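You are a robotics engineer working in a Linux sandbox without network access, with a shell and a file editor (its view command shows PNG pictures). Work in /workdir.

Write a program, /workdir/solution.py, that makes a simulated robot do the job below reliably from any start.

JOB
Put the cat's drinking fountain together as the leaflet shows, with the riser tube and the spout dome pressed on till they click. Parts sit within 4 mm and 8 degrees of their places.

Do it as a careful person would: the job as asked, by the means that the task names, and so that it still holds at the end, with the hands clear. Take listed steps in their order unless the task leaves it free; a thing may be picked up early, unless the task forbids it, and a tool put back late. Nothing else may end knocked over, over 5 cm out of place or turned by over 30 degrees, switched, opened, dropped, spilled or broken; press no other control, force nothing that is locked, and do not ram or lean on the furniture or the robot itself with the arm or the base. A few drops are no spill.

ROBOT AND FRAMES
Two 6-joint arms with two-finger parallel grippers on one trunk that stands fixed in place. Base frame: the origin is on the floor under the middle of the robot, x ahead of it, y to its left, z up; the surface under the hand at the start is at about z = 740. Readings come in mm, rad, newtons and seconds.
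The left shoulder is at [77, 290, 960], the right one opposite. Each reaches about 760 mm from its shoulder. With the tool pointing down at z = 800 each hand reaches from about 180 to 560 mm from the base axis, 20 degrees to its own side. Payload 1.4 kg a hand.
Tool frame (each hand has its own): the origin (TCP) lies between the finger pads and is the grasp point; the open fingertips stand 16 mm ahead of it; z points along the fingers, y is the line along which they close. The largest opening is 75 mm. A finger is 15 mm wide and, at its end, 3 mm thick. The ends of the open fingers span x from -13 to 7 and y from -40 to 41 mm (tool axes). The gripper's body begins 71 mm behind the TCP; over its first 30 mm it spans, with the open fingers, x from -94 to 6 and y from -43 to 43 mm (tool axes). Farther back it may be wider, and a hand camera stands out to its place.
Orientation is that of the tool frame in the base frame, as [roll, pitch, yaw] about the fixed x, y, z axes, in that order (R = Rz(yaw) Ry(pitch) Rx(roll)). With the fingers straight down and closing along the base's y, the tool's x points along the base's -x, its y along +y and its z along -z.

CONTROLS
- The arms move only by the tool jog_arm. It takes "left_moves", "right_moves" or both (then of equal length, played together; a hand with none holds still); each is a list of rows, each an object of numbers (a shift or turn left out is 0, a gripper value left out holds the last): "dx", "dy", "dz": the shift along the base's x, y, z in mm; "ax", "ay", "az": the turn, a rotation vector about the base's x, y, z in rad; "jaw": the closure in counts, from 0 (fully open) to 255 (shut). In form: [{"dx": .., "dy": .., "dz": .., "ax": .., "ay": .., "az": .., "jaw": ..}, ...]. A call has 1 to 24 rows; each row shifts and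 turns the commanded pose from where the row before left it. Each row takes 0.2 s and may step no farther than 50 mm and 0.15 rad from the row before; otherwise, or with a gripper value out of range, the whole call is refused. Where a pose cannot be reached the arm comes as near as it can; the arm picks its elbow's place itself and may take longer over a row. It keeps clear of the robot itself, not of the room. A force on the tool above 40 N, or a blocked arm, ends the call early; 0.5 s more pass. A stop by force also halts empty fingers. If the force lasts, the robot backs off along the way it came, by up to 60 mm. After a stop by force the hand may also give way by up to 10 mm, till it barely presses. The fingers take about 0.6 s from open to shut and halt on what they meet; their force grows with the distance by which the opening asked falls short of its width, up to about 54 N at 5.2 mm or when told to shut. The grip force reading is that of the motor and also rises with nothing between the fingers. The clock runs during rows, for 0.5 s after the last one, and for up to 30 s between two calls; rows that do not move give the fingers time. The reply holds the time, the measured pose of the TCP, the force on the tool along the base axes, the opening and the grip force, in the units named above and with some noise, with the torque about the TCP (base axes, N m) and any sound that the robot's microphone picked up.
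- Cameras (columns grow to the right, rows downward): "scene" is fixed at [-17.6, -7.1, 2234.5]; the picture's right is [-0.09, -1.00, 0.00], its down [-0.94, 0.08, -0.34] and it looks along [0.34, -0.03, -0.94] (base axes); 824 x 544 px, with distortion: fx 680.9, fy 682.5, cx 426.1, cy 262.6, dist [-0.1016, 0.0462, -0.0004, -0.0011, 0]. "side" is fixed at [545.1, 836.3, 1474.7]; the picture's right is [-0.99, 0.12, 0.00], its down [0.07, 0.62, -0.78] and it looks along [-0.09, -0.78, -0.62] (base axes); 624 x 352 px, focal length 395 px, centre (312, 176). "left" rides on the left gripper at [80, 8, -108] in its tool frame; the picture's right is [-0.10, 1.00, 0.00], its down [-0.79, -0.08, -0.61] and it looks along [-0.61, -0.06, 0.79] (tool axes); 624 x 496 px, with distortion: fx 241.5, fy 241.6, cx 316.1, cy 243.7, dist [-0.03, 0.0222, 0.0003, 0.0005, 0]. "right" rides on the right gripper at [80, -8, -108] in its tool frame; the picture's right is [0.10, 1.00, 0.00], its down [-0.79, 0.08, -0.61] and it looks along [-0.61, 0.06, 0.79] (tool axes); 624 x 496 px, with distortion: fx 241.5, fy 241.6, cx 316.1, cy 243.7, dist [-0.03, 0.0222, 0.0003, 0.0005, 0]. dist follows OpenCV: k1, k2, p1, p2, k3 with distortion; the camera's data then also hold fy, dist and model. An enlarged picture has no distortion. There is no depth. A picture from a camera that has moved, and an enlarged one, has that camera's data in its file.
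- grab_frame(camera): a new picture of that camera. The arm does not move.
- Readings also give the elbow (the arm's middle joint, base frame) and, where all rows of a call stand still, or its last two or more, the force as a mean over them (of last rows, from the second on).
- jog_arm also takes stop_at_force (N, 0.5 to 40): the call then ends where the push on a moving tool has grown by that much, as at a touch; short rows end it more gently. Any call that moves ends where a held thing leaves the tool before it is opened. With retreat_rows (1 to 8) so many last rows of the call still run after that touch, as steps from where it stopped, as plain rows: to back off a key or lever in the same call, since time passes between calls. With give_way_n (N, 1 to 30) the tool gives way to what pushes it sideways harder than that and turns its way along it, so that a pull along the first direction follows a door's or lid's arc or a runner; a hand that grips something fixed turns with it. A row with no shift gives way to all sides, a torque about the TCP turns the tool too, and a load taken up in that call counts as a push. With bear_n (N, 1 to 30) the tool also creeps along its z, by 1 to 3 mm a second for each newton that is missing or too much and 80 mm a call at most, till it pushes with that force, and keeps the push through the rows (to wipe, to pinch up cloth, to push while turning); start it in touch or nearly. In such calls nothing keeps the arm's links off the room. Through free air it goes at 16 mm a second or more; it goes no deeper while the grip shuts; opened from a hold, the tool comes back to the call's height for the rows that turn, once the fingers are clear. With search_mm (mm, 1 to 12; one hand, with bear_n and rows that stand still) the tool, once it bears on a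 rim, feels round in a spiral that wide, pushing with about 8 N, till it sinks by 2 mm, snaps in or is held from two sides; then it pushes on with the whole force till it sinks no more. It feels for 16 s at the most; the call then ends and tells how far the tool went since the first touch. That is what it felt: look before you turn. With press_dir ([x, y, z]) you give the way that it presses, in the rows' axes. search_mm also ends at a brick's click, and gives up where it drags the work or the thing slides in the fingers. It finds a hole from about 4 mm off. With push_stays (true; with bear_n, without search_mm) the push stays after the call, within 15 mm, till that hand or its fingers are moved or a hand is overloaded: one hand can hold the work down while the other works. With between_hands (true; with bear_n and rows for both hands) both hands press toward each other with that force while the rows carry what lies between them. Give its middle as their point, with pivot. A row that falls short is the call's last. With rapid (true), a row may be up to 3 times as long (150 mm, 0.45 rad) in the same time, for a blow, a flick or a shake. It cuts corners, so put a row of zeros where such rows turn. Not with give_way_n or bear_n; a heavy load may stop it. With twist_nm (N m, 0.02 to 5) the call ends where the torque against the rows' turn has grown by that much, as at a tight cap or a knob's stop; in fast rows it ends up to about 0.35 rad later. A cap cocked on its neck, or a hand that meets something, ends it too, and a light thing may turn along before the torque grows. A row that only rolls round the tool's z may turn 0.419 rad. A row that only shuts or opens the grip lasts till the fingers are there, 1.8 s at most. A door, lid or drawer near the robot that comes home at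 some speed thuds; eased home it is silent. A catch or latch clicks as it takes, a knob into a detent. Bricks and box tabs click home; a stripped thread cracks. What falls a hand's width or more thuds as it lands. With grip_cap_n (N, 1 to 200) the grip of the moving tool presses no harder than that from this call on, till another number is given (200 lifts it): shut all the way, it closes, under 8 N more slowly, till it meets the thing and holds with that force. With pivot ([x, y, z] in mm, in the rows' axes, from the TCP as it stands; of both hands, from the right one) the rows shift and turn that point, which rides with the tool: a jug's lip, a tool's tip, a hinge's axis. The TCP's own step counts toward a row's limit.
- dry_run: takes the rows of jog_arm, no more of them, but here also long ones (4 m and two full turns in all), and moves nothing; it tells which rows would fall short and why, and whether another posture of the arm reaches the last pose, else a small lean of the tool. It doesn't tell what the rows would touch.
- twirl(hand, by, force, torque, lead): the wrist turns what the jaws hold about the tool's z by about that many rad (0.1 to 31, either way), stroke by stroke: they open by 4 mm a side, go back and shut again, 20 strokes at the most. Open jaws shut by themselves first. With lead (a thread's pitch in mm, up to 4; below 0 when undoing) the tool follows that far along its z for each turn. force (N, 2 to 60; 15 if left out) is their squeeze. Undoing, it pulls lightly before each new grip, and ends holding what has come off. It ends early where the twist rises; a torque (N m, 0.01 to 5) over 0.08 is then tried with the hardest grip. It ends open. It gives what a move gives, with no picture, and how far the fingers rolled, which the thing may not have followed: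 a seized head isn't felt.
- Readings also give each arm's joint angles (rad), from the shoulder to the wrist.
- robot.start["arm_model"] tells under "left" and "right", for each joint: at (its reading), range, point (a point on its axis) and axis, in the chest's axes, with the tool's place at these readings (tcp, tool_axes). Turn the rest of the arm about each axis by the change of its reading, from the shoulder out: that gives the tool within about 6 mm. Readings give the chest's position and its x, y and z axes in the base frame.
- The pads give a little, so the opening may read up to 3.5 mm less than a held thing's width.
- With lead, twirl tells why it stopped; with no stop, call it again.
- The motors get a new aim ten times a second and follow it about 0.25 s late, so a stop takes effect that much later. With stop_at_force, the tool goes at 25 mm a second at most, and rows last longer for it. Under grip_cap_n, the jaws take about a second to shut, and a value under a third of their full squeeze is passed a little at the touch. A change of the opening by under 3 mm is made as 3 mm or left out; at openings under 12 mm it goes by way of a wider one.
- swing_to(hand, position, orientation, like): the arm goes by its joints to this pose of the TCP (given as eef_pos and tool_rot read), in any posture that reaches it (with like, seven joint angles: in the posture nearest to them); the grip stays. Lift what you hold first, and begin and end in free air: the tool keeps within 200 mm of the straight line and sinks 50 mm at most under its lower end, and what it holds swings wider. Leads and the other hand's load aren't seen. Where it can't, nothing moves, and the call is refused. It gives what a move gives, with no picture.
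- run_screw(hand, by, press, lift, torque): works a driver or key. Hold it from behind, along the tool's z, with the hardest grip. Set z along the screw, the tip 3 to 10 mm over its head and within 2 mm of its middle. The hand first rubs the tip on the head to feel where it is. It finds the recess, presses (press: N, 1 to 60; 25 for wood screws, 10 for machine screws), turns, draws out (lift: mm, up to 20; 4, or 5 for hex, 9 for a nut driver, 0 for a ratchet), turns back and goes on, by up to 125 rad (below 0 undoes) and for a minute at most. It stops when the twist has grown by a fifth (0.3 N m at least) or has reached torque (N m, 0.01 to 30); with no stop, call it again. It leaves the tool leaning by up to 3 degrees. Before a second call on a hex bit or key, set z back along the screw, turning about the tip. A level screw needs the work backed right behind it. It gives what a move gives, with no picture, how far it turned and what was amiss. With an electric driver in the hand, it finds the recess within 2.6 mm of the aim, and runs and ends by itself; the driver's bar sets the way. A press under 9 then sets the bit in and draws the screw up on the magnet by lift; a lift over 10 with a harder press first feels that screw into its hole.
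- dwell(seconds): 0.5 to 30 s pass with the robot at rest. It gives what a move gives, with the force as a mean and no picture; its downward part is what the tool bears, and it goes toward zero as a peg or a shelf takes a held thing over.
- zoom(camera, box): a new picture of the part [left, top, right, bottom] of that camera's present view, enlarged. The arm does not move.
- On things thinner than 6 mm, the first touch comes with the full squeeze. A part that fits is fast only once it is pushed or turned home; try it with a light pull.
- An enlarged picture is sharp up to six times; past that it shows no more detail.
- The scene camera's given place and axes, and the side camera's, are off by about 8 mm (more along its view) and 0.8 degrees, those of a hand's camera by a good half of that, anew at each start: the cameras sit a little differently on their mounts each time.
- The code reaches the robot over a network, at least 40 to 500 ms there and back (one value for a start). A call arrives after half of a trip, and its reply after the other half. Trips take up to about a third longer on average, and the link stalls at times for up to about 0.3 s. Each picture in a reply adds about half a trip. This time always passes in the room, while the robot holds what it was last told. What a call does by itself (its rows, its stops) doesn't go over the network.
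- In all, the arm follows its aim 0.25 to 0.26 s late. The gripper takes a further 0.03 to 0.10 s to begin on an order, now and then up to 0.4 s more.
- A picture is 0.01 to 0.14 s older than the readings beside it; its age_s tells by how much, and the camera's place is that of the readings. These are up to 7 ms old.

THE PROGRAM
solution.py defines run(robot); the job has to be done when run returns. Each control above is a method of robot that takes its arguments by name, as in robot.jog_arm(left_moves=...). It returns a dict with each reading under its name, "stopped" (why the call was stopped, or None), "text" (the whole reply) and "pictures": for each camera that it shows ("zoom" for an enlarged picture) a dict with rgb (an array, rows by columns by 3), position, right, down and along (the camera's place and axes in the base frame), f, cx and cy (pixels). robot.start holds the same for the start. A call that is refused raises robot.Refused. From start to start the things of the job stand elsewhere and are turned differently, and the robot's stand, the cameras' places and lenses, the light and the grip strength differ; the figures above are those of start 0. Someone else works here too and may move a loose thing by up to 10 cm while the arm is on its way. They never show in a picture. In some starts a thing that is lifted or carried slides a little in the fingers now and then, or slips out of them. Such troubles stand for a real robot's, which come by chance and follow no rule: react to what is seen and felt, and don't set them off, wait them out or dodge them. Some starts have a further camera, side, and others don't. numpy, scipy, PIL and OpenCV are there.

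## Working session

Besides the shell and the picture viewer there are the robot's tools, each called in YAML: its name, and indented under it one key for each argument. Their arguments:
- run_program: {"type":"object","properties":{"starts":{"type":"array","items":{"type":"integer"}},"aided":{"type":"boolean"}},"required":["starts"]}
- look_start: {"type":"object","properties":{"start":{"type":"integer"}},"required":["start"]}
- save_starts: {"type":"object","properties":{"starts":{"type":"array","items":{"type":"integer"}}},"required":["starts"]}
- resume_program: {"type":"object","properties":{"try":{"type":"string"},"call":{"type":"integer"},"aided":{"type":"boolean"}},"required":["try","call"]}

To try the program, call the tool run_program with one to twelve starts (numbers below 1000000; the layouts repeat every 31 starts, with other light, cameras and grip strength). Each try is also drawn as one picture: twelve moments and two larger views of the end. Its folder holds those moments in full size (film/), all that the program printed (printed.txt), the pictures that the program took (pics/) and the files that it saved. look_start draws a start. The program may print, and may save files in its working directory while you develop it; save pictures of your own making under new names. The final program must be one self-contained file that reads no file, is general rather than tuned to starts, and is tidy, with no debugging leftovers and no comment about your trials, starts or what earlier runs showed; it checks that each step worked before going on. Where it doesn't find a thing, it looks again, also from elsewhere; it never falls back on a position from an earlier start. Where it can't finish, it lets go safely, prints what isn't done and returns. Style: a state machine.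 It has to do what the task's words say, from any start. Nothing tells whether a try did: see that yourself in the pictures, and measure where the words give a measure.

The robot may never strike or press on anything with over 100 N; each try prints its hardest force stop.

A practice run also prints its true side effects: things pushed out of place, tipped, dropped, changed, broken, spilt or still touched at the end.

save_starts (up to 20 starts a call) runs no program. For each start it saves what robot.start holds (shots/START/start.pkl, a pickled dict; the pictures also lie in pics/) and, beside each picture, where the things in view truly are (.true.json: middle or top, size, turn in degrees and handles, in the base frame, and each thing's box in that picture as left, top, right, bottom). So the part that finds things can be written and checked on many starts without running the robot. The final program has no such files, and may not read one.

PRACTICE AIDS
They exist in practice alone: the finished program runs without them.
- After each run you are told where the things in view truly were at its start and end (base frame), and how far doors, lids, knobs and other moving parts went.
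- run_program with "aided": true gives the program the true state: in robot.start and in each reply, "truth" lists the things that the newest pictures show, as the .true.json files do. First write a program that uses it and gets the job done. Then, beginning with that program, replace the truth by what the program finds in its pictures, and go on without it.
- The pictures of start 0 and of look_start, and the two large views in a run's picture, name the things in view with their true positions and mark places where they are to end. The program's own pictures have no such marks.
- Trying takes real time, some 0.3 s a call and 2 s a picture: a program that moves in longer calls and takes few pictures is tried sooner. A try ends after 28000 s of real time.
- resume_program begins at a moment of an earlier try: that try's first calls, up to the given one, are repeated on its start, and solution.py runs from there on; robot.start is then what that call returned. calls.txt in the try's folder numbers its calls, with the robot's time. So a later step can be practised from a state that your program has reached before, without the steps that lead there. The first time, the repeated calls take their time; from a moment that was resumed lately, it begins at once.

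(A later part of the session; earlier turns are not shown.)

```bash
cd /workdir/dev; cat h.py dbg.py dbg2.py dbg3.py off.py ov.py; cat /tmp/t1.py /tmp/t2.py
```

```text
exec(open('/workdir/dev/dbg.py').read().replace('__file__',"'/workdir/dev/dbg.py'"))
def rpose(r,h):
    T=shift(*r[h+'_eef_pos']);T[:3,:3]=Rotation.from_euler('xyz',r[h+'_tool_rot']).as_matrix();return T
import os,pickle,glob,json
from PIL import Image
D=os.path.dirname(os.path.abspath(__file__))
for _f in sorted(glob.glob(D+'/p[0-9]*.py')): exec(compile(open(_f).read(),_f,'exec'))
import sys; sys.path.insert(0,D)
from mont import mont
np.set_printoptions(precision=2,suppress=True,linewidth=170)
SHORT={'fountain tank':'tank','fountain pump':'pump','foam block':'foam','pump cover':'cover','filter deck':'deck','carbon filter':'filter','drinking plate':'plate','riser tube':'riser','spout dome':'dome','drying stand':'stand','leaflet':'leaflet'}
def tpose(t): return flat(t['centre'][0],t['centre'][1],t['foot_top_z'][0],rad(t['yaw']))
def overlay(view,items,screen=None,img=None,k=1):
    im=view.rgb.copy() if img is None else img
    if k!=1: im=cv2.resize(im,None,fx=k,fy=k,interpolation=cv2.INTER_CUBIC)
    for n,(sh,T) in enumerate(items):
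        sc=[apply(o[1],o[0].faces) for m,o in enumerate(items) if m!=n]+([screen] if screen is not None else [])
        e=Edges(view,sh,T,np.concatenate(sc) if sc else None,5000)
        for u in (e.place(T)[0]+0.5)*k-0.5: cv2.circle(im,tuple(np.round(u*16).astype(int)),14,[(255,0,255),(255,0,0),(0,255,0),(0,255,255)][n%4],-1,cv2.LINE_AA,4)
    return im
def rectify(view,T,z,hx,hy,k=5,at=(0,0),grid=10):
    X,Y=np.meshgrid(np.arange(-hx,hx,1/k)+at[0],-np.arange(-hy,hy,1/k)+at[1])
    u=view.project(apply(T,np.dstack([X,Y,np.full(X.shape,z)]))).astype(np.float32)
    im=cv2.remap(view.rgb,u[...,0],u[...,1],cv2.INTER_CUBIC)
    for gx in range(-200,201,grid):
        for gy in range(-200,201,grid):
            c=(int((gx-at[0]+hx)*k),int((hy-gy+at[1])*k));cv2.circle(im,c,2 if gx==0 or gy==0 else 1,(255,0,0),-1)
    return im
"""Dev harness: logging of looks with overlays."""
import time
LOG=open('log.txt','w') if os.path.exists('../../dev') else sys.stdout
def log(*a):
    print(*a,file=LOG);LOG.flush()
def fmt(v): return np.array2string(np.r_[v[:3],deg(v[3:])],precision=1,floatmode='fixed',separator=' ')
TRUTH={}
class Spy:
    def __init__(s,robot): s._r=robot;s.start=robot.start;s.Refused=robot.Refused;s.n=0;s.take(robot.start);s.t=0
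    def take(s,r):
        for t in r.get('truth') or []: TRUTH[SHORT.get(t['name'],t['name'])]=t
        s.t=r.get('time',0) or getattr(s,'t',0)
    def __getattr__(s,k):
        f=getattr(s._r,k)
        def g(**kw):
            s.n+=1;r=f(**kw);s.take(r)
            if k=='jog_arm':
                tx=r['text'];extra=[l for l in tx.split('\n') if not re.match(r'^(time|left_|right_|chest)',l)]
                o={a:b for a,b in kw.items() if not a.endswith('moves')}
                h='left' if 'left_moves' in kw else 'right'
                extra=[l for l in extra if 'joints allow' not in l]
                if o or r['stopped'] or re.search('heard',tx) or 'jaw' in kw[h+'_moves'][0]: log('  #%d'%s.n,h,o,'F',r[h+'_wrist_force'],'op',r[h+'_opening'],r[h+'_finger_force'],'|',' '.join(extra)[:400])
            return r
        return g
import re
_measure=World.measure
def measure(self,name,source,view):
    view.pose=self.pose(source+' camera');prior=self.pose(name);sd=np.sqrt(np.diag(self.relative(name,source+' camera')[1]))
    scr=self.screen(name,self.corners([name]),view);t0=time.time();cam=view.pose
    fit=_measure(self,name,source,view)
    n=getattr(self.robot,'n',0)
    if fit.share>0.02: log('  #%d see %s %s m=%.2f sh=%.2f d=%s sd=%s %.1fs'%(n,source,name,fit.match,fit.share,fmt(between(prior,fit.pose)),fmt(sd),time.time()-t0))
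    view.pose=cam
    view.dbg=overlay(view,[(self.shapes[name],fit.pose)],scr,getattr(view,'dbg',None))
    os.makedirs('ov',exist_ok=True);Image.fromarray(view.dbg).save('ov/%03d.jpg'%n,quality=88)
    pickle.dump((name,source,cam,prior,self.relative(name,source+' camera')[1],sd,scr.astype(np.float32),fit.pose,view.focal,view.centre),open('ov/%03d_%s.pkl'%(n,name),'wb'))
    return fit
World.measure=measure
"""Dev harness: state log, checkpoints, truth-based survey."""
def cmp_truth(w,name):
    t=TRUTH.get(name)
    if t is None or name not in w.local: return ''
    T=w.pose(name);return 'true c=%s yaw=%s tilt=%s z=%s | est %s yaw %.1f lean %.1f'%(t['centre'],t['yaw'],t.get('tilt'),t['foot_top_z'],T[:3,3].round(1),deg(yaw_of(T)),deg(lean_of(T)))
def truth_survey(self):
    w=self.world
    for k,t in TRUTH.items():
        if k in SHAPES: w.put(k,None,tpose(t),spread((3,3,.3),(.2,.2,.01 if k in('riser','dome') else 2)))
    w.table=w.corners(w.things())[:,:2]
    return 'choose'
def wrap_state(name):
    f=getattr(Job,name)
    def g(self):
        r=self.world.robot;self.world.robot=None
        for a in self.arms.values(): a.robot=None
        keep={s:a.reply for s,a in self.arms.items()}
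        for a in self.arms.values(): a.reply={k:v for k,v in a.reply.items() if k!='pictures'}
        os.makedirs('ck',exist_ok=True)
        def plain(o): return {k:(tuple(v) if k=='leg' and v is not None else v) for k,v in o.__dict__.items() if k not in('world','arms','arm','robot','shapes')}
        pickle.dump((name,r.n,plain(self),plain(self.world),{s:plain(a) for s,a in self.arms.items()},self.arm and self.arm.side,dict(TRUTH)),open('ck/%04d_%s.pkl'%(r.n,name),'wb'))
        self.world.robot=r
        for a in self.arms.values(): a.robot=r
        log('== #%d t=%.0f real=%.0f %s %s'%(r.n,r.t,time.time()-T0,name,self.name), cmp_truth(self.world,self.name) if name in('carry','choose','press','release','take') else '')
        if STOP and STOP(self,name): return None
        try: return f(self)
        except Setback as e: log('!! setback',e);raise
    setattr(Job,name,g)
def wrap_arm(name):
    f=getattr(Arm,name)
    def g(self,target,*a,**k):
        pt=(0,0,0)
        b=self.miss(target,pt) if name in('lower','move') else None
        n0=self.robot.n;r=f(self,target,*a,**k)
        log('  #%d %s %s'%(self.robot.n,name,self.side[0]),'' if b is None else '%s -> %s'%(fmt(b),fmt(self.miss(target,pt))),'F',self.force,'calls',self.robot.n-n0,r or '')
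        return r
    setattr(Arm,name,g)
for _n in('move','lower','stir','press'): wrap_arm(_n)
_enter=Job.enter
def enter(self,entry):
    r=_enter(self,entry);log('  enter',entry,r,'height %.1f'%self.height(),fmt(between(self.seat(),self.world.pose(self.name))));return r
Job.enter=enter
T0=time.time();STOP=None
STATES=[n for n in ('prepare','survey','choose','plan','take','carry','set_down','fit','press','release','check','recover','find','finish','inspect','push_home')]
def start_job(robot,ck=None,aided=False,stop=None):
    global STOP;STOP=stop
    if aided: Job.survey=truth_survey
    for n in STATES:
        if hasattr(Job,n): wrap_state(n)
    spy=Spy(robot)
    if ck is None:
        pickle.dump(robot.start,open('start.pkl','wb'))
        job=Job(spy);state='prepare'
    else:
        spy.start=pickle.load(open(os.path.dirname(ck)+'/../start.pkl','rb'));pickle.dump(spy.start,open('start.pkl','wb'))
        job=Job(spy);state,spy.n,j,w,arms,side,tr=pickle.load(open(ck,'rb'));TRUTH.update(tr)
        job.__dict__.update(j);job.world.__dict__.update(w)
        if job.leg: job.leg=Leg(*job.leg)
        for s in arms: job.arms[s].__dict__.update(arms[s])
        job.arm=job.arms.get(side)
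    try: job.run(state)
    except Exception:
        import traceback;log(traceback.format_exc());print(traceback.format_exc()[-600:])
    log('== end #%d t=%.0f real=%.0f'%(spy.n,spy.t,time.time()-T0),job.fitted)
    print('end',spy.n,'calls',job.fitted)

_command=Arm.command
JL=open('joints.txt','w') if os.path.exists('../../dev') else sys.stdout
def command(self,path,**k):
    q0=self.q.copy();r=_command(self,path,**k);f=lambda v:np.array2string(v*1000,precision=0,floatmode='fixed',separator=' ').replace('.','')
    print('#%d'%self.robot.n,self.side[0],sys._getframe(1).f_code.co_name,len(path),'lead',f(path[-1]-q0),'moved',f(self.q-q0),'lag',f(path[-1]-self.q),'sag',f(self.sag),'F',self.force,'op',self.opening,file=JL);JL.flush()
    return r
Arm.command=command
"""Offline world from a saved start with the true places."""
exec(open('/workdir/dev/h.py').read())
import time
class Fake:
    class Refused(Exception): pass
    def __init__(s,n): s.start=pickle.load(open(f'/workdir/shots/{n}/start.pkl','rb'))
def truth(n):
    T={}
    for f in glob.glob(f'/workdir/shots/{n}/pics/*.true.json'):
        for t in json.load(open(f))['things']: T[SHORT[t['name']]]=t
    return T
def world_of(n):
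    w=World(Fake(n));T=truth(n)
    for k,t in T.items():
        if k in SHAPES: w.put(k,None,tpose(t),spread(1,1))
    if 'leaflet' not in T and 'leaflet' in SHAPES:
        c=w.corners(['tank']);w.put('leaflet',None,flat(c[:,0].max()+130,T['tank']['centre'][1],740,-np.pi/2),spread(1,1))
    w.table=w.corners(w.things())[:,:2]
    return w
import sys,glob
from PIL import Image,ImageDraw
run=glob.glob('/workdir/runs/%s*'%sys.argv[1])[0];ns=sys.argv[2:]
cols=min(3,len(ns)) if len(ns)!=4 else 2;rows=(len(ns)+cols-1)//cols
W=Image.new('RGB',(cols*624,rows*496))
for k,n in enumerate(ns):
    im=Image.open('%s/ov/%03d.jpg'%(run,int(n))) if n.isdigit() else Image.open(glob.glob(run+'/'+n)[0])
    im.thumbnail((624,496));ImageDraw.Draw(im).text((4,4),n,fill=(255,255,0));W.paste(im,((k%cols)*624,(k//cols)*496))
W.save('/tmp/m.png')
exec(open('/workdir/dev/off.py').read())
for n in map(int,sys.argv[1:]):
    w=world_of(n);t0=time.time()
    P=best_tank_pose(w,list(PLACES))
    d=lambda T:'(%.0f,%.0f|%.0f)'%(T[0,3],T[1,3],deg(yaw_of(T)))
    print(n,'tank',d(w.pose('tank')),'->',None if P is None else d(P),'%.1fs'%(time.time()-t0))
    for name in (['tank'] if P is not None else [])+list(PLACES):
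        out=[];t0=time.time()
        for k in range(4):
            goal=P if name=='tank' else w.pose('tank')@PLACES[name]
            leg=Planner(w,name).route(goal)
            if leg is None: out.append('NONE');break
            a=w.arms[leg.side];T0=w.pose(name)@leg.take;T1=leg.target@leg.grip
            out.append('%s w%d tilt%.0f room %.2f %.2f'%(leg.side[0],leg.width,deg(np.arccos(-T0[2,2])),joint_room(a.joints(T0)),joint_room(a.joints(T1)))+('' if leg.final else ' via '+d(leg.target)))
            w.put(name,None,leg.target,spread(1,1))
            if leg.final: break
        if name!='tank': w.put(name,'tank',PLACES[name],spread(1,1))
        print('   %-7s'%name,' ; '.join(out),'%.1fs'%(time.time()-t0))
exec(open('/workdir/dev/off.py').read())
for n in map(int,sys.argv[1:]):
    w=World(Fake(n));T=truth(n);pic=w.robot.start['pictures']['scene']
    w.view=lambda source,points,margin:View(pic,w.pose('scene camera'))
    S=Search(w,'scene');out=[];t0=time.time()
    for name in COLOURS:
        reach = 10 + 0.14 * np.ptp(SHAPES[name].corners, axis=0).max()
        sp=S.spots(name,4);res=[S.best_turn(name,S.view,s,reach) for s in sp]
        if not res: out.append(name+':none');continue
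        k=int(np.argmax([r[0] for r in res]));wo,P=res[k]
        second=max([r[0] for r in res if norm(r[1][:2,3]-P[:2,3])>40]+[0])
        if wo>0.4:
            w.put(name,None,P,standing_doubt(name,P,30,10));w.measure(name,'scene',S.view)
        t=T.get(name)
        if t is None: out.append('%s:%d %.2f/%.2f (%.0f,%.0f|%.0f)'%(name,k,wo,second,P[0,3],P[1,3],deg(yaw_of(P))));continue
        e=norm(P[:2,3]-t['centre'][:2]);a=deg(wrap(yaw_of(P)-rad(t['yaw']),2*np.pi/SYMMETRY.get(name,1)))
        out.append('%s:%d %.2f/%.2f'%(name,k,wo,second)+(' !!%.0fmm'%e if e>45 else ' !%.0f°'%a if abs(a)>12 and name!='stand' else ''))
    print(n,'%.0fs'%(time.time()-t0),' | '.join(out),flush=True)
    Image.fromarray(overlay(S.view,[(SHAPES[k],w.pose(k)) for k in w.things()])).save('/tmp/s%d.png'%n)
```

View /workdir/start0/pics/000_scene.png

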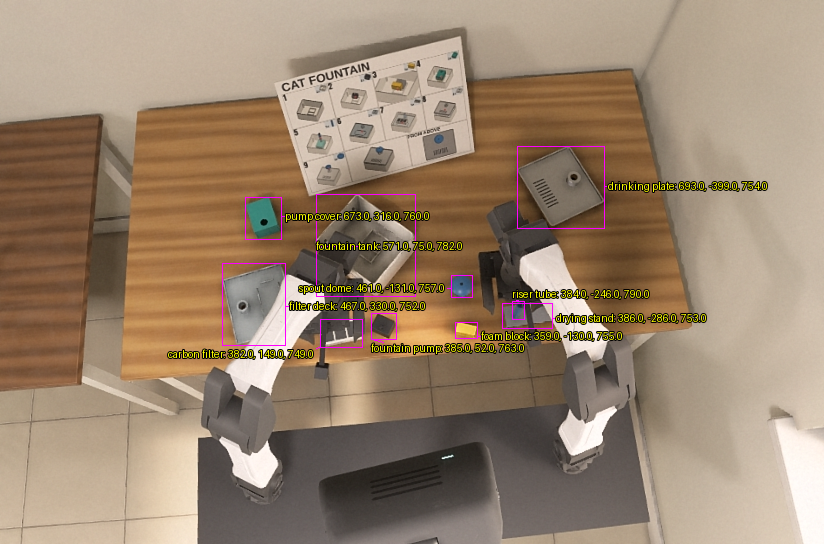

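```bash
cd /workdir/runs/018_start18; ls; cat log.txt | cut -c1-260 | tail -60
```

```text
calls.txt
ck
film
film.png
joints.txt
log.txt
ov
pics
printed.txt
solution.py
start.pkl
== #0 t=0 real=0 prepare None 
  #1 left {} F [0.6, -0.4, 0.0] op 75.0 0.1 | 
  #3 left {} F [-0.4, 0.5, -0.2] op 30.1 0.0 | 
  #5 right {} F [0.9, -0.7, -0.1] op 75.0 0.0 | 
  #7 right {} F [0.2, -0.1, -0.4] op 30.4 0.1 | 
== #8 t=7 real=15 survey None 
== #8 t=7 real=15 choose None 
== #8 t=7 real=17 plan tank 
== #8 t=7 real=17 take tank true c=[418.0, 46.0, 782.0] yaw=-6.0 tilt=0 z=[740.0, 825.0] | est [418.  46. 740.] yaw -6.0 lean 0.0
  #10 left {} F [-1.7, -0.2, 0.3] op 23.2 0.1 | 
  #11 see left tank m=0.83 sh=0.97 d=[  1.3 -13.9   5.8  -3.7  -0.2   2.4] sd=[11.0 12.5  8.6  3.4  3.4  3.9] 0.5s
  #12 move l [ -1.2  -0.1 -21.0  -3.6   0.4   2.4] -> [ 1.8 -1.4  3.3 -0.3 -0.8 -0.3] F [ 3.  -1.4  0.5] calls 1 
  #13 see left tank m=0.76 sh=0.87 d=[ 1.2  2.2  1.1 -0.0  0.1  0.2] sd=[1.9 2.9 2.0 0.6 0.6 0.5] 0.2s
  #14 move l [  2.6   1.2 -23.4  -0.5  -0.8  -0.1] -> [-0.3 -0.4 -2.6  0.2  0.1  0.2] F [ 1.1 -0.2  0.6] calls 1 
  #15 left {} F [-1.2, 0.3, -0.6] op 2.8 55.2 | 
  #16 move l [ 0.0  0.0 35.0  0.0  0.0  0.0] -> [ 0.9 -1.4 16.4 -1.0 -0.5 -0.0] F [ 0.8 -0.1 -4. ] calls 1 
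  #17 see left tank m=0.76 sh=0.72 d=[ 0.1 -0.3 -0.5 -0.3 -0.1 -0.2] sd=[1.5 2.1 2.1 3.0 3.0 3.0] 0.1s
== #17 t=26 real=42 carry tank true c=[419.0, 48.0, 800.0] yaw=-6.0 tilt=1 z=[755.0, 844.0] | est [417.4  48.6 758.8] yaw -5.8 lean 1.0
== #19 t=35 real=56 set_down tank 
  #20 see left tank m=0.77 sh=0.72 d=[-0.1 -0.3 -0.7 -0.5  0.0  0.0] sd=[1.5 1.5 1.6 3.0 3.0 3.0] 0.2s
  #21 move l [  8.7  -1.2 -28.0   0.2  -3.4   0.3] -> [ 5.0  0.0 -2.6 -0.2 -1.3 -0.3] F [-1.3  0.1  0. ] calls 1 
  #23 left {} F [-0.5, 0.6, -0.1] op 12.7 0.7 | 
  #24 move l [ 0.0  0.0 50.0  0.0  0.0  0.0] -> [-2.1  1.7 -4.9  0.6  0.4  0.1] F [ 0.6 -0.8 -0.7] calls 1 
  #25 see left tank m=0.84 sh=0.95 d=[-0.2  1.8 -9.3 -0.5 -0.9 -0.2] sd=[9.4 9.8 6.1 1.8 1.8 3.8] 0.2s
== #25 t=42 real=67 choose tank true c=[404.0, 54.0, 782.0] yaw=150.0 tilt=0 z=[740.0, 825.0] | est [392.6  51.  740. ] yaw 150.1 lean 0.0
== #25 t=42 real=67 plan pump 
== #25 t=42 real=67 take pump true c=[263.0, 89.0, 763.0] yaw=64.0 tilt=0 z=[740.0, 786.0] | est [263.  89. 740.] yaw 64.0 lean 0.0
  #27 right {} F [-0.6, 0.1, 0.5] op 64.2 0.0 | 
  #29 see right pump m=0.74 sh=1.00 d=[ 3.0 -6.5  1.9 -1.4  0.6  1.7] sd=[9.8 9.4 6.9 3.4 3.4 3.9] 0.2s
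  #30 move r [  4.8  -4.4 -23.6  -1.2   0.6   1.9] -> [-0.1  1.8  1.0  0.2 -0.2  0.1] F [ 0.4 -0.1  0.7] calls 1 
  #31 see right pump m=0.65 sh=1.00 d=[ 1.4 -0.5 -0.0  0.0  0.1 -0.1] sd=[2.0 1.3 1.2 0.5 0.5 0.5] 0.2s
  #32 move r [  0.9   1.5 -37.9   0.3  -0.1   0.0] -> [ 1.4 -0.4 -8.2  0.1 -0.1  0.0] F [-0.1 -0.5  1. ] calls 1 
!! setback the fingers met something
== #32 t=58 real=84 recover pump 
== #32 t=58 real=84 finish pump 
== end #32 t=58 real=84 []
```

```bash
cd /workdir/runs/018_start9; cat log.txt | cut -c1-260 | tail -70; ls ..//018_start9/ov; ls /workdir/pics | head
```

```text
== #0 t=0 real=0 prepare None 
  #1 left {} F [0.2, -0.3, -0.3] op 75.0 0.0 | 
  #3 left {} F [0.4, 0.2, 0.2] op 29.5 0.0 | 
  #5 right {} F [-0.1, -0.1, -0.1] op 75.0 0.1 | 
  #7 right {} F [0.4, -0.2, -0.3] op 30.1 0.0 | 
== #8 t=6 real=14 survey None 
== #8 t=6 real=14 choose None 
== #8 t=6 real=17 plan tank 
== #8 t=6 real=17 take tank true c=[465.0, 95.0, 782.0] yaw=-31.0 tilt=0 z=[740.0, 825.0] | est [465.  95. 740.] yaw -31.0 lean 0.0
  #10 left {} F [0.5, -0.5, 0.8] op 22.6 0.2 | 
  #11 see left tank m=0.78 sh=0.85 d=[-2.0  8.1 -2.3 -0.2  1.2  4.6] sd=[10.6 11.4  7.9  3.2  3.2  3.8] 0.3s
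  #12 move l [ -1.8   3.2 -27.4   0.1   1.0   4.6] -> [ 0.0  0.9 -0.2 -0.2 -0.2  0.2] F [-0.3 -1.1  0.5] calls 1 
  #13 see left tank m=0.77 sh=0.86 d=[ 0.3  0.2 -0.2  0.1  0.0  0.1] sd=[1.4 2.0 1.4 0.4 0.4 0.4] 0.1s
  #14 move l [ -0.3   1.3 -28.3  -0.1  -0.2   0.3] -> [-0.2 -0.6 -0.1 -0.2  0.1 -0.3] F [ 0.1 -0.3  0.5] calls 1 
  #15 left {} F [-0.5, -1.4, 0.7] op 2.9 50.3 | 
  #16 move l [ 0.0  0.0 35.0  0.0  0.0  0.0] -> [10.9 -4.7  9.6 -1.6 -2.6  0.1] F [ 1.1  0.5 -2.9] calls 1 
  #17 see left tank m=0.76 sh=0.74 d=[-0.3  0.2  0.3  0.2  0.2  0.0] sd=[1.7 1.9 2.0 3.0 3.0 3.0] 0.1s
== #17 t=25 real=41 carry tank true c=[452.0, 101.0, 802.0] yaw=-31.0 tilt=3 z=[754.0, 850.0] | est [449.8 102.9 761.8] yaw -29.9 lean 3.3
== #18 t=31 real=49 set_down tank 
  #19 see left tank m=0.70 sh=0.74 d=[ 0.1 -0.2 -0.3 -0.0 -0.0  0.0] sd=[1.5 1.5 1.5 3.0 3.0 3.0] 0.2s
  #20 move l [  3.8   4.2 -30.5   0.9  -1.1  -0.1] -> [  0.5   3.3 -10.2   0.9  -0.5  -0.1] F [-2.6  0.8  5.4] calls 1 
  #22 left {} F [-0.2, -0.2, -0.3] op 11.8 0.0 | 
  #23 move l [ 0.0  0.0 50.0  0.0  0.0  0.0] -> [-2.8  2.7 -2.4  0.8  0.9 -0.0] F [-0.8  1.1 -1.2] calls 1 
  #24 see left tank m=0.74 sh=0.86 d=[-0.4 -1.3  0.9 -1.4  0.2 -0.1] sd=[9.7 8.6 5.8 1.6 1.6 3.7] 0.2s
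== #24 t=37 real=60 choose tank true c=[349.0, 25.0, 782.0] yaw=44.0 tilt=0 z=[740.0, 825.0] | est [348.4  20.4 740. ] yaw 44.9 lean 0.0
== #24 t=37 real=60 plan pump 
== #24 t=37 real=60 take pump true c=[308.0, 273.0, 763.0] yaw=126.0 tilt=0 z=[740.0, 786.0] | est [308. 273. 740.] yaw 126.0 lean 0.0
  #25 left {} F [-1.2, -0.4, 0.6] op 64.0 0.1 | 
  #26 see left pump m=0.61 sh=1.00 d=[ 6.5 -2.3 -4.7  0.4 -0.0  0.6] sd=[6.9 7.9 4.7 1.5 1.5 3.0] 0.1s
  #27 move l [  3.4  -6.1 -33.5  -0.5   0.8   0.5] -> [-2.1 -0.7 -0.8  0.1  0.1  0.0] F [ 1.  -0.3  0.8] calls 1 
  #28 see left pump m=0.60 sh=1.00 d=[-0.5 -1.5  0.4 -0.0  0.2 -0.3] sd=[1.5 2.8 1.6 0.6 0.6 0.6] 0.1s
  #29 move l [ -2.2  -2.0 -39.5   0.0   0.3  -0.3] -> [-1.4 -1.1  0.2 -0.1  0.1 -0.1] F [0.2 0.  0.6] calls 1 
  #30 left {} F [-0.3, -0.6, 0.9] op 43.4 50.5 | 
  #31 move l [ 0.0  0.0 35.0  0.0  0.0  0.0] -> [ 0.0 -0.5 -1.6  0.1  0.1 -0.1] F [ 0.7  0.2 -1.8] calls 1 
  #32 see left pump m=0.62 sh=0.73 d=[ 0.8  0.5  0.6  0.2 -0.2  0.2] sd=[1.9 1.7 2.0 3.0 3.0 3.0] 0.1s
== #32 t=49 real=77 carry pump true c=[308.0, 273.0, 799.0] yaw=126.0 tilt=0 z=[776.0, 822.0] | est [309.4 273.8 777. ] yaw 126.4 lean 0.3
  #35 see left tank m=0.79 sh=0.86 d=[-2.0  2.6  3.2 -0.2  0.4 -0.1] sd=[8.1 8.1 5.6 1.8 1.8 2.2] 0.3s
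  #35 see left pump m=0.73 sh=0.72 d=[ 0.5 -0.6 -0.4 -1.2 -1.0  0.2] sd=[1.5 1.5 1.5 3.1 3.1 3.1] 0.6s
== #35 t=56 real=89 fit pump 
  #36 move l [ -1.1   2.7 -75.4   1.0   1.0  -0.0] -> [-0.9 -1.1 -0.6 -0.2  0.0  0.0] F [ 0.1 -0.2 -0.2] calls 1 
  #37 see left tank m=0.90 sh=0.16 d=[ 1.5  0.5 -0.1 -0.1 -0.3  0.2] sd=[2.4 2.6 2.0 0.7 0.7 0.6] 0.1s
  #37 see left pump m=0.56 sh=0.32 d=[-0.2  0.0  0.2 -0.1 -0.5  0.2] sd=[0.6 0.6 0.7 0.9 0.9 1.2] 0.1s
  #38 lower l [ 0.2 -0.8 -5.8 -0.2  0.2  0.0] -> [ 0.4  0.5  5.2 -0.1 -0.2 -0.0] F [-0.3  0.6  6.4] calls 1 
  #39 see left tank m=0.91 sh=0.17 d=[ 0.1 -0.1 -0.2 -0.0  0.0  0.1] sd=[0.8 0.7 1.7 0.4 0.4 0.3] 0.1s
  #39 see left pump m=0.05 sh=0.21 d=[-0.1  0.1 -0.1 -0.3 -0.2 -0.0] sd=[0.6 0.6 0.5 0.8 0.7 1.1] 0.0s
!! setback not seen in the hand
== #39 t=62 real=99 recover pump 
== #39 t=62 real=99 finish pump 
== end #39 t=62 real=99 []
011.jpg
011_tank.pkl
013.jpg
013_tank.pkl
017.jpg
017_tank.pkl
019.jpg
019_tank.pkl
024.jpg
024_tank.pkl
026.jpg
026_pump.pkl
028.jpg
028_pump.pkl
032.jpg
032_pump.pkl
035.jpg
035_pump.pkl
035_tank.pkl
037.jpg
037_pump.pkl
037_tank.pkl
039.jpg
039_pump.pkl
039_tank.pkl
```

```bash
cd /workdir; python dev/ov.py 018_start9 32 35 37 39; cp /tmp/m.png /tmp/m1.png; python dev/ov.py 016 57 105 ; ls runs/016_start18/ov | grep jpg | tr '\n' ' '; cat runs/016_start18/log.txt | cut -c1-200 | tail -50
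```

```text
046.jpg 048.jpg 052.jpg 055.jpg 057.jpg 059.jpg 061.jpg 066.jpg 069.jpg 071.jpg 075.jpg 078.jpg 080.jpg 085.jpg 087.jpg 092.jpg 095.jpg 097.jpg 101.jpg 103.jpg 105.jpg 110.jpg 112.jpg 115.jpg 117.jpg 119.jpg 129.jpg 133.jpg 136.jpg 138.jpg 142.jpg 145.jpg   #117 see right tank m=0.64 sh=0.22 d=[-0.1 -0.1 -0.9 -0.0 -0.0 -0.0] sd=[0.3 0.3 0.5 0.2 0.2 0.1] 0.1s
  #117 see right pump m=0.00 sh=0.00 d=[0.0 0.0 0.0 0.0 0.0 0.0] sd=[0.3 0.3 0.3 0.4 0.3 0.3] 0.0s
  #117 see right foam m=0.00 sh=0.00 d=[0.0 0.0 0.0 0.0 0.0 0.0] sd=[0.6 0.7 0.8 0.9 1.1 0.7] 0.0s
  #117 see right cover m=0.54 sh=0.56 d=[-0.0 -0.1 -0.0  0.0  0.0  0.0] sd=[0.2 0.2 0.3 0.2 0.2 0.2] 0.0s
  #117 see right riser m=0.59 sh=0.73 d=[ 0.1 -0.1 -0.1 -0.2  0.0  0.9] sd=[0.4 0.4 0.4 0.5 0.6 2.5] 0.1s
  #118 stir r  F [-1.3 -2.6  1.6] calls 1 
  #119 see right tank m=0.67 sh=0.22 d=[-0.4  0.2  0.0  0.1  0.0 -0.0] sd=[0.5 0.5 0.8 0.2 0.2 0.2] 0.2s
  #119 see right pump m=0.00 sh=0.00 d=[0.0 0.0 0.0 0.0 0.0 0.0] sd=[0.3 0.3 0.4 0.4 0.3 0.3] 0.0s
  #119 see right foam m=0.00 sh=0.00 d=[0.0 0.0 0.0 0.0 0.0 0.0] sd=[0.6 0.7 0.8 0.9 1.1 0.7] 0.0s
  #119 see right cover m=0.42 sh=0.64 d=[-0.1 -0.3 -0.1  0.0  0.0  0.1] sd=[0.2 0.3 0.3 0.3 0.2 0.2] 0.1s
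  #119 see right riser m=0.53 sh=0.60 d=[ 0.1 -0.0 -0.0 -0.1 -0.1 -0.4] sd=[0.4 0.4 0.5 0.6 0.6 2.4] 0.1s
  enter 12 True height 1.9 [ 0.4 -0.3  1.7 -1.0  0.3 -0.0]
== #119 t=186 real=260 press riser true c=[421.0, 80.0, 822.0] yaw=-5.0 tilt=1 z=[779.0, 865.0] | est [420.1  80.4 778.8] yaw -6.0 lean 1.0
  #127 right {} F [0.2, 0.5, 3.2] op 14.6 54.9 | stops so far: 1 stopped in row 3 (right hand): the arm was blocked; the commanded pose is now the measured one
  #128 press r  F [-1.1 -1.6  9.5] calls 9 
  #129 see right tank m=0.65 sh=0.21 d=[-0.8  0.4 -0.9  0.0  0.0  0.0] sd=[1.8 1.7 1.1 0.4 0.4 0.4] 0.1s
  #129 see right pump m=0.00 sh=0.00 d=[0.0 0.0 0.0 0.0 0.0 0.0] sd=[0.3 0.4 0.4 0.4 0.4 0.3] 0.0s
  #129 see right foam m=0.00 sh=0.00 d=[0.0 0.0 0.0 0.0 0.0 0.0] sd=[0.6 0.7 0.8 1.0 1.1 0.7] 0.0s
  #129 see right cover m=0.49 sh=0.63 d=[-0.1 -0.4  0.0  0.1  0.1  0.2] sd=[0.3 0.4 0.3 0.3 0.3 0.2] 0.1s
  #129 see right riser m=0.51 sh=0.59 d=[ 0.1  0.0 -0.0 -0.1 -0.0 -0.5] sd=[0.3 0.3 0.4 0.4 0.4 2.4] 0.0s
== #129 t=199 real=280 release riser true c=[421.0, 81.0, 821.0] yaw=-5.0 tilt=0 z=[778.0, 863.0] | est [421.4  82.3 777.3] yaw -6.5 lean 0.5
  #131 right {} F [0.1, 0.2, 1.2] op 24.8 0.1 | stops so far: 1
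  #132 move r [ 0.0  0.0 40.0  0.0  0.0  0.0] -> [ 3.7  5.0 12.5  1.1 -1.0  0.1] F [ 0.9  0.6 -0.6] calls 1 
  #133 see right tank m=0.76 sh=0.39 d=[ 1.6 -0.5  2.4 -0.0 -0.1  0.1] sd=[1.6 1.6 1.4 0.4 0.4 0.4] 0.2s
  #133 see right pump m=0.00 sh=0.00 d=[0.0 0.0 0.0 0.0 0.0 0.0] sd=[0.3 0.3 0.3 0.4 0.3 0.3] 0.0s
  #133 see right foam m=0.00 sh=0.00 d=[0.0 0.0 0.0 0.0 0.0 0.0] sd=[0.6 0.7 0.8 0.9 1.1 0.7] 0.0s
  #133 see right cover m=0.46 sh=0.88 d=[ 0.0 -0.2 -0.1 -0.0 -0.1  0.0] sd=[0.2 0.3 0.2 0.3 0.2 0.2] 0.1s
  #133 see right riser m=0.61 sh=0.85 d=[ 0.8  1.5  1.4 -1.0  1.4 -0.2] sd=[1.2 1.2 1.2 1.5 1.5 1.5] 0.1s
== #133 t=203 real=287 choose riser true c=[421.0, 81.0, 821.0] yaw=-5.0 tilt=0 z=[778.0, 863.0] | est [420.4  81.  775.9] yaw -6.6 lean 1.9
== #133 t=203 real=287 plan deck 
== #133 t=203 real=287 take deck true c=[420.0, 402.0, 752.0] yaw=-125.0 tilt=0 z=[740.0, 764.0] | est [420. 402. 740.] yaw -125.0 lean 0.0
  #135 left {} F [0.4, 0.4, -0.5] op 48.0 0.0 | stops so far: 1
  #136 see left deck m=0.84 sh=0.75 d=[ 2.3  7.4  2.0  0.3 -0.0 -0.9] sd=[6.1 7.1 4.8 1.5 1.5 2.7] 0.3s
  #137 move l [ -1.5   5.5 -23.4   0.6  -0.5  -0.6] -> [-2.5 -1.7 -0.5  0.1  0.0 -0.1] F [-0.2 -0.5  0.5] calls 1 
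  #138 see left deck m=0.81 sh=0.76 d=[-0.9  3.7  0.0  0.2  0.1  0.3] sd=[1.0 2.3 1.2 0.4 0.4 0.4] 0.2s
  #139 move l [ -2.8   1.7 -25.2   0.3   0.1   0.2] -> [-1.9 -1.3 -0.5  0.1  0.0 -0.0] F [0.2 0.2 0.8] calls 1 
  #140 left {} F [-0.1, -0.7, -0.1] op 26.7 55.4 | stops so far: 1
  #141 move l [ 0.0  0.0 35.0  0.0  0.0  0.0] -> [-0.5  0.7  3.1 -0.0 -0.2 -0.0] F [-0.6 -0.2 -2.2] calls 1 
  #142 see left deck m=0.78 sh=0.73 d=[ 0.2 -1.0  0.5 -0.1 -0.1  0.3] sd=[1.7 1.8 2.0 3.0 3.0 3.0] 0.2s
== #142 t=219 real=307 carry deck true c=[421.0, 403.0, 783.0] yaw=-125.0 tilt=0 z=[771.0, 795.0] | est [421.9 403.3 772.4] yaw -125.1 lean 0.1
  #145 see left tank m=0.00 sh=0.01 d=[ 1.2 -2.5  0.8 -0.3 -0.2 -0.0] sd=[7.7 8.4 5.2 1.7 1.6 2.0] 0.3s
  #145 see left pump m=0.00 sh=0.00 d=[0.0 0.0 0.0 0.0 0.0 0.0] sd=[7.6 8.3 5.1 1.7 1.7 2.0] 0.0s
  #145 see left foam m=0.00 sh=0.00 d=[0.0 0.0 0.0 0.0 0.0 0.0] sd=[7.7 8.3 5.3 1.9 2.0 2.1] 0.0s
  #145 see left cover m=0.00 sh=0.00 d=[0.0 0.0 0.0 0.0 0.0 0.0] sd=[7.6 8.3 5.1 1.7 1.7 2.0] 0.0s
  #145 see left riser m=0.00 sh=0.00 d=[0.0 0.0 0.0 0.0 0.0 0.0] sd=[7.1 7.8 5.1 1.8 1.8 2.5] 0.0s
  #145 see left deck m=0.28 sh=0.73 d=[ 0.3  0.3 -0.0  0.1  0.1 -0.1] sd=[0.1 0.1 0.2 0.2 0.2 0.1] 0.1s
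!! setback not seen in the hand
== #145 t=228 real=324 recover deck 
== #145 t=228 real=324 finish deck 
== end #145 t=228 real=324 ['pump', 'foam', 'cover', 'riser']
```

View /tmp/m1.png

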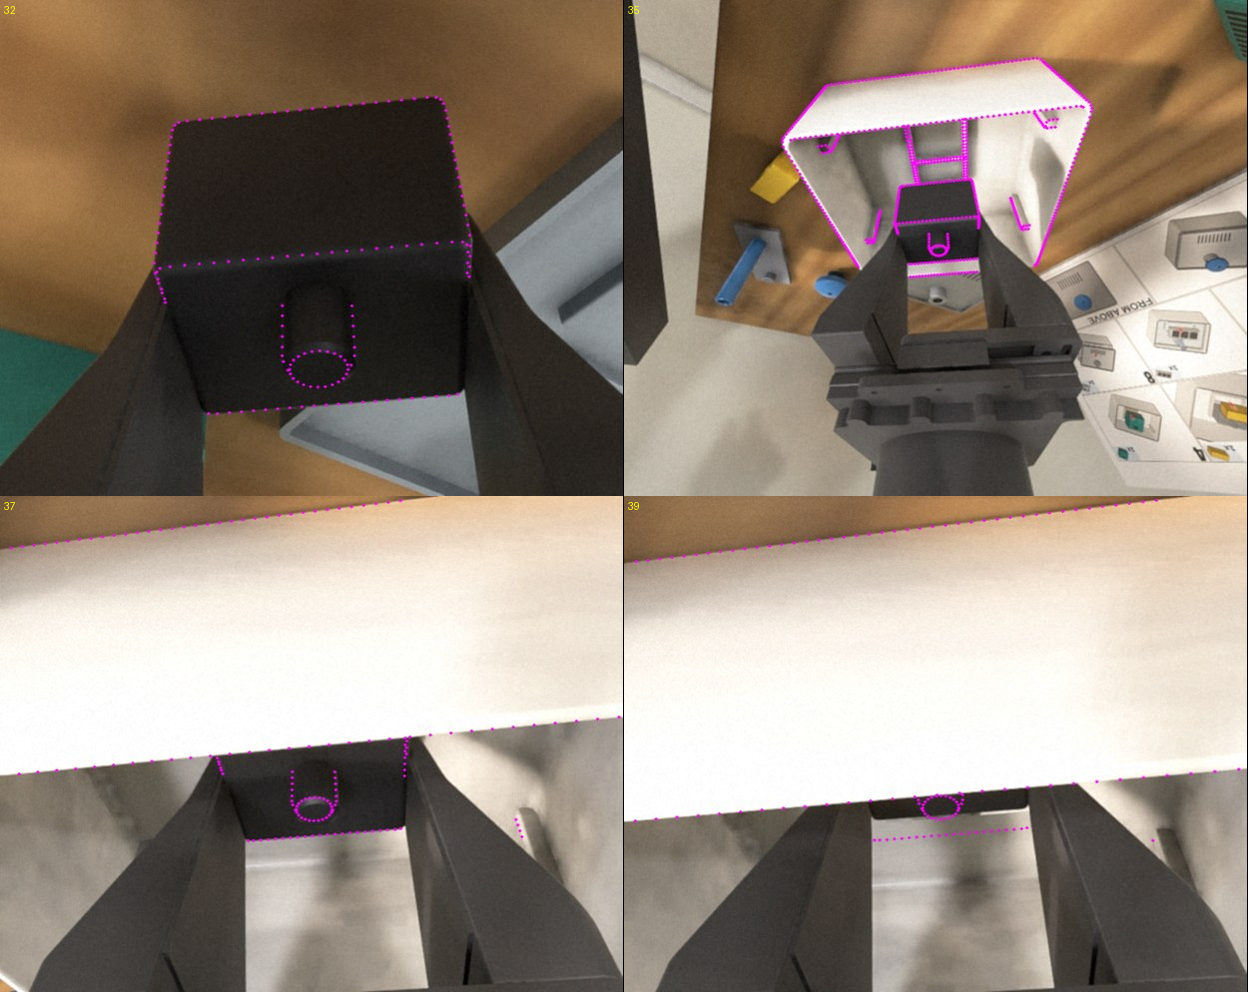

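```bash
cd /workdir; grep -E '^#1(1[0-9]|2[0-9]|3[0-9]) ' runs/016_start18/joints.txt | cut -c1-210; grep -E '^#(14|15|16|18|19|21|22|24) ' runs/018_start18/joints.txt | cut -c1-210; sed -n 120,134p runs/016_start18/calls.txt | cut -c1-200
```

```text
#111 r line_up 1 lead [-4 -9 10 -0 14 33] moved [ 1 -0  1  0  4 28] lag [-4 -9 10 -0  9  5] sag [-4 -9 10 -9  0 -3] F [-0.4 -1.5 -0.5] op 14.6
#113 r line_up 1 lead [ -4  -9  10  -9   0 -16] moved [ 0 -0  1 -1 -1 -8] lag [-4 -9 10 -9  1 -8] sag [-4 -9 10 -9  0 -3] F [-0.2  1.2  0.1] op 14.6
#114 r line_up 1 lead [-4 -9 10 -0  0 -3] moved [-0 -0 -1  1 -0 -0] lag [-3 -9 11 -1  0 -3] sag [-4 -9 10 -9  0 -3] F [0.9 1.1 0.2] op 14.6
#116 r follow 11 lead [ -4  19  51 -60   0  -3] moved [  0  -2  17 -19  -1  -1] lag [ -4  21  33 -40   1  -2] sag [-4 -9 10 -9  0 -3] F [0.2 0.3 7.1] op 14.6
#118 r stir 24 lead [-4 28 24  3 -2 -3] moved [-1 16  6 -8 -5 -4] lag [-3 12 18 11  3  2] sag [-4 -9 10 -9  0 -3] F [-1.3 -2.6  1.6] op 14.6
#120 r press 1 lead [-4 34 36 13 -4 -2] moved [-0 -2  6 -3 -1 -2] lag [-3 36 31 17 -3  0] sag [-4 -9 10 -9  0 -3] F [1.  0.2 6.6] op 14.6
#121 r press 1 lead [-4 56 49 25 -6 -2] moved [ 0 -1  5 -5  0  0] lag [-4 56 45 29 -6 -2] sag [-4 -9 10 -9  0 -3] F [ 0.4  0.8 10. ] op 14.6
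#122 r press 1 lead [-4 77 62 36 -8 -1] moved [-0  4 -0 -3 -1 -0] lag [-4 73 62 39 -7 -1] sag [-4 -9 10 -9  0 -3] F [-0.4  0.1 13.2] op 14.6
#123 r press 1 lead [-4 99 75 47 -9 -1] moved [ 1  0  2 -1  0 -1] lag [ -5  99  73  48 -10   0] sag [-4 -9 10 -9  0 -3] F [-1.1 -0.4 17.6] op 14.6
#124 r press 1 lead [ -4 120  88  58 -11  -0] moved [-0 -1  5 -4 -2 -0] lag [ -4 122  83  62  -9  -0] sag [-4 -9 10 -9  0 -3] F [-0.7 -1.  20.8] op 14.6
#125 r press 1 lead [ -4 142 101  69 -13   0] moved [ 1  1  6  0  1 -0] lag [ -4 141  95  69 -14   0] sag [-4 -9 10 -9  0 -3] F [-0.7 -1.2 22.2] op 14.6
#126 r press 1 lead [ -4 162 113  76 -15   1] moved [ 2  2 12 -9  2  1] lag [ -5 160 101  86 -17  -0] sag [-4 -9 10 -9  0 -3] F [-1.9 -1.5 26.1] op 14.6
#127 r press 1 lead [ -4 183 125  84 -18   1] moved [  0 -14  -8  -7   1   3] lag [ -4 197 132  91 -18  -1] sag [-4 -9 10 -9  0 -3] F [0.2 0.5 3.2] op 14.6
#128 r press 3 lead [-4 20 28  7 -3 -2] moved [-2 -2  8 -7 -3 -2] lag [-2 22 20 14  0 -0] sag [-4 -9 10 -9  0 -3] F [-1.1 -1.6  9.5] op 14.6
#130 r relax 1 lead [-4 -9 10 -9  0 -3] moved [-1 -5  7 -6 -2 -0] lag [-3 -4  4 -3  2 -3] sag [-4 -9 10 -9  0 -3] F [-0.3 -0.5  4.1] op 14.6
#132 r follow 5 lead [  -4  -47 -115  141    0   -3] moved [ -1 -19 -82 127   1   0] lag [ -3 -28 -34  14  -1  -3] sag [-4 -9 10 -9  0 -3] F [ 0.9  0.6 -0.6] op 24.8
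#134 r follow 20 lead [-1302  -944   688   639   -72  -108] moved [-1319  -920   721   604   -59  -130] lag [ 17 -24 -32  35 -12  21] sag [ -4 -11   1  -3   0  -3] F [0.8 0.1 1.1] op 24.8
#135 l follow 12 lead [-272  741  -60 -784  197 1106] moved [-270  753  -84 -760  190 1101] lag [ -3 -12  24 -24   6   5] sag [ 5 -4  0  4  0  7] F [ 0.4  0.4 -0.5] op 48.0
#137 l follow 4 lead [  18   41   60 -101  -18   32] moved [ 14  45  29 -80  -5  24] lag [  5  -5  31 -20 -13   8] sag [  3 -13   9  -5  -2   3] F [-0.2 -0.5  0.5] op 48.0
#139 l follow 4 lead [ 10  50  56 -98 -17   3] moved [  6  55  22 -75  -3   3] lag [  4  -5  33 -22 -14  -0] sag [  2 -16  16  -8  -2   2] F [0.2 0.2 0.8] op 48.0
#14 l follow 4 lead [  9  39  58 -97  14  14] moved [  7  20  52 -88   5  11] lag [ 3 19  5 -9  9  3] sag [-0 -1 -3  3  0  2] F [ 1.1 -0.2  0.6] op 23.2
#15 l relax 1 lead [-0  1 -3  2  0  2] moved [-1 -1  1  2  1  1] lag [ 1  2 -3 -0 -0  0] sag [-0  1 -3  2  0  2] F [-1.2  0.3 -0.6] op 2.8
#16 l follow 4 lead [  0 -52 -82 123   1   2] moved [ -2 -15 -55  86 -13  -1] lag [  2 -37 -27  36  14   2] sag [-0  1 -3  2  0  2] F [ 0.8 -0.1 -4. ] op 2.8
#19 l follow 37 lead [-513 -424  661  -70 -483 3071] moved [-509 -419  656  -43 -437 3073] lag [ -5  -5   6 -27 -46  -2] sag [ -0  -8 -10  11   6   2] F [ 1.2  0.  -3.1] op 2.8
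#21 l follow 7 lead [  -9   58   49 -140  -60  -27] moved [  -8   52   40 -104  -32  -23] lag [ -0   5   9 -36 -28  -4] sag [ -0 -14  -6   2  -3  -3] F [-1.3  0.1  0. ] op 2.8
#22 l relax 1 lead [ -0 -14  -6   2  -3  -3] moved [-1 -1  0  5  1 -1] lag [  1 -12  -7  -3  -3  -2] sag [ -0 -14  -6   2  -3  -3] F [-1.   0.3 -1.6] op 2.8
#24 l follow 6 lead [   0 -110 -108  188   -2   -3] moved [   1  -92 -102  181    0    2] lag [ -1 -19  -6   8  -2  -5] sag [ -0 -14  -6   2  -3  -3] F [ 0.6 -0.8 -0.7] op 12.7
120 188.2 s jog_arm
121 189.5 s jog_arm
122 190.8 s jog_arm
123 192.0 s jog_arm
124 193.2 s jog_arm
125 194.5 s jog_arm
126 195.7 s jog_arm
127 197.0 s jog_arm
128 198.7 s jog_arm
129 198.8 s zoom
130 200.1 s jog_arm
131 201.3 s jog_arm
132 203.0 s jog_arm
133 203.1 s zoom
134 208.6 s jog_arm
```

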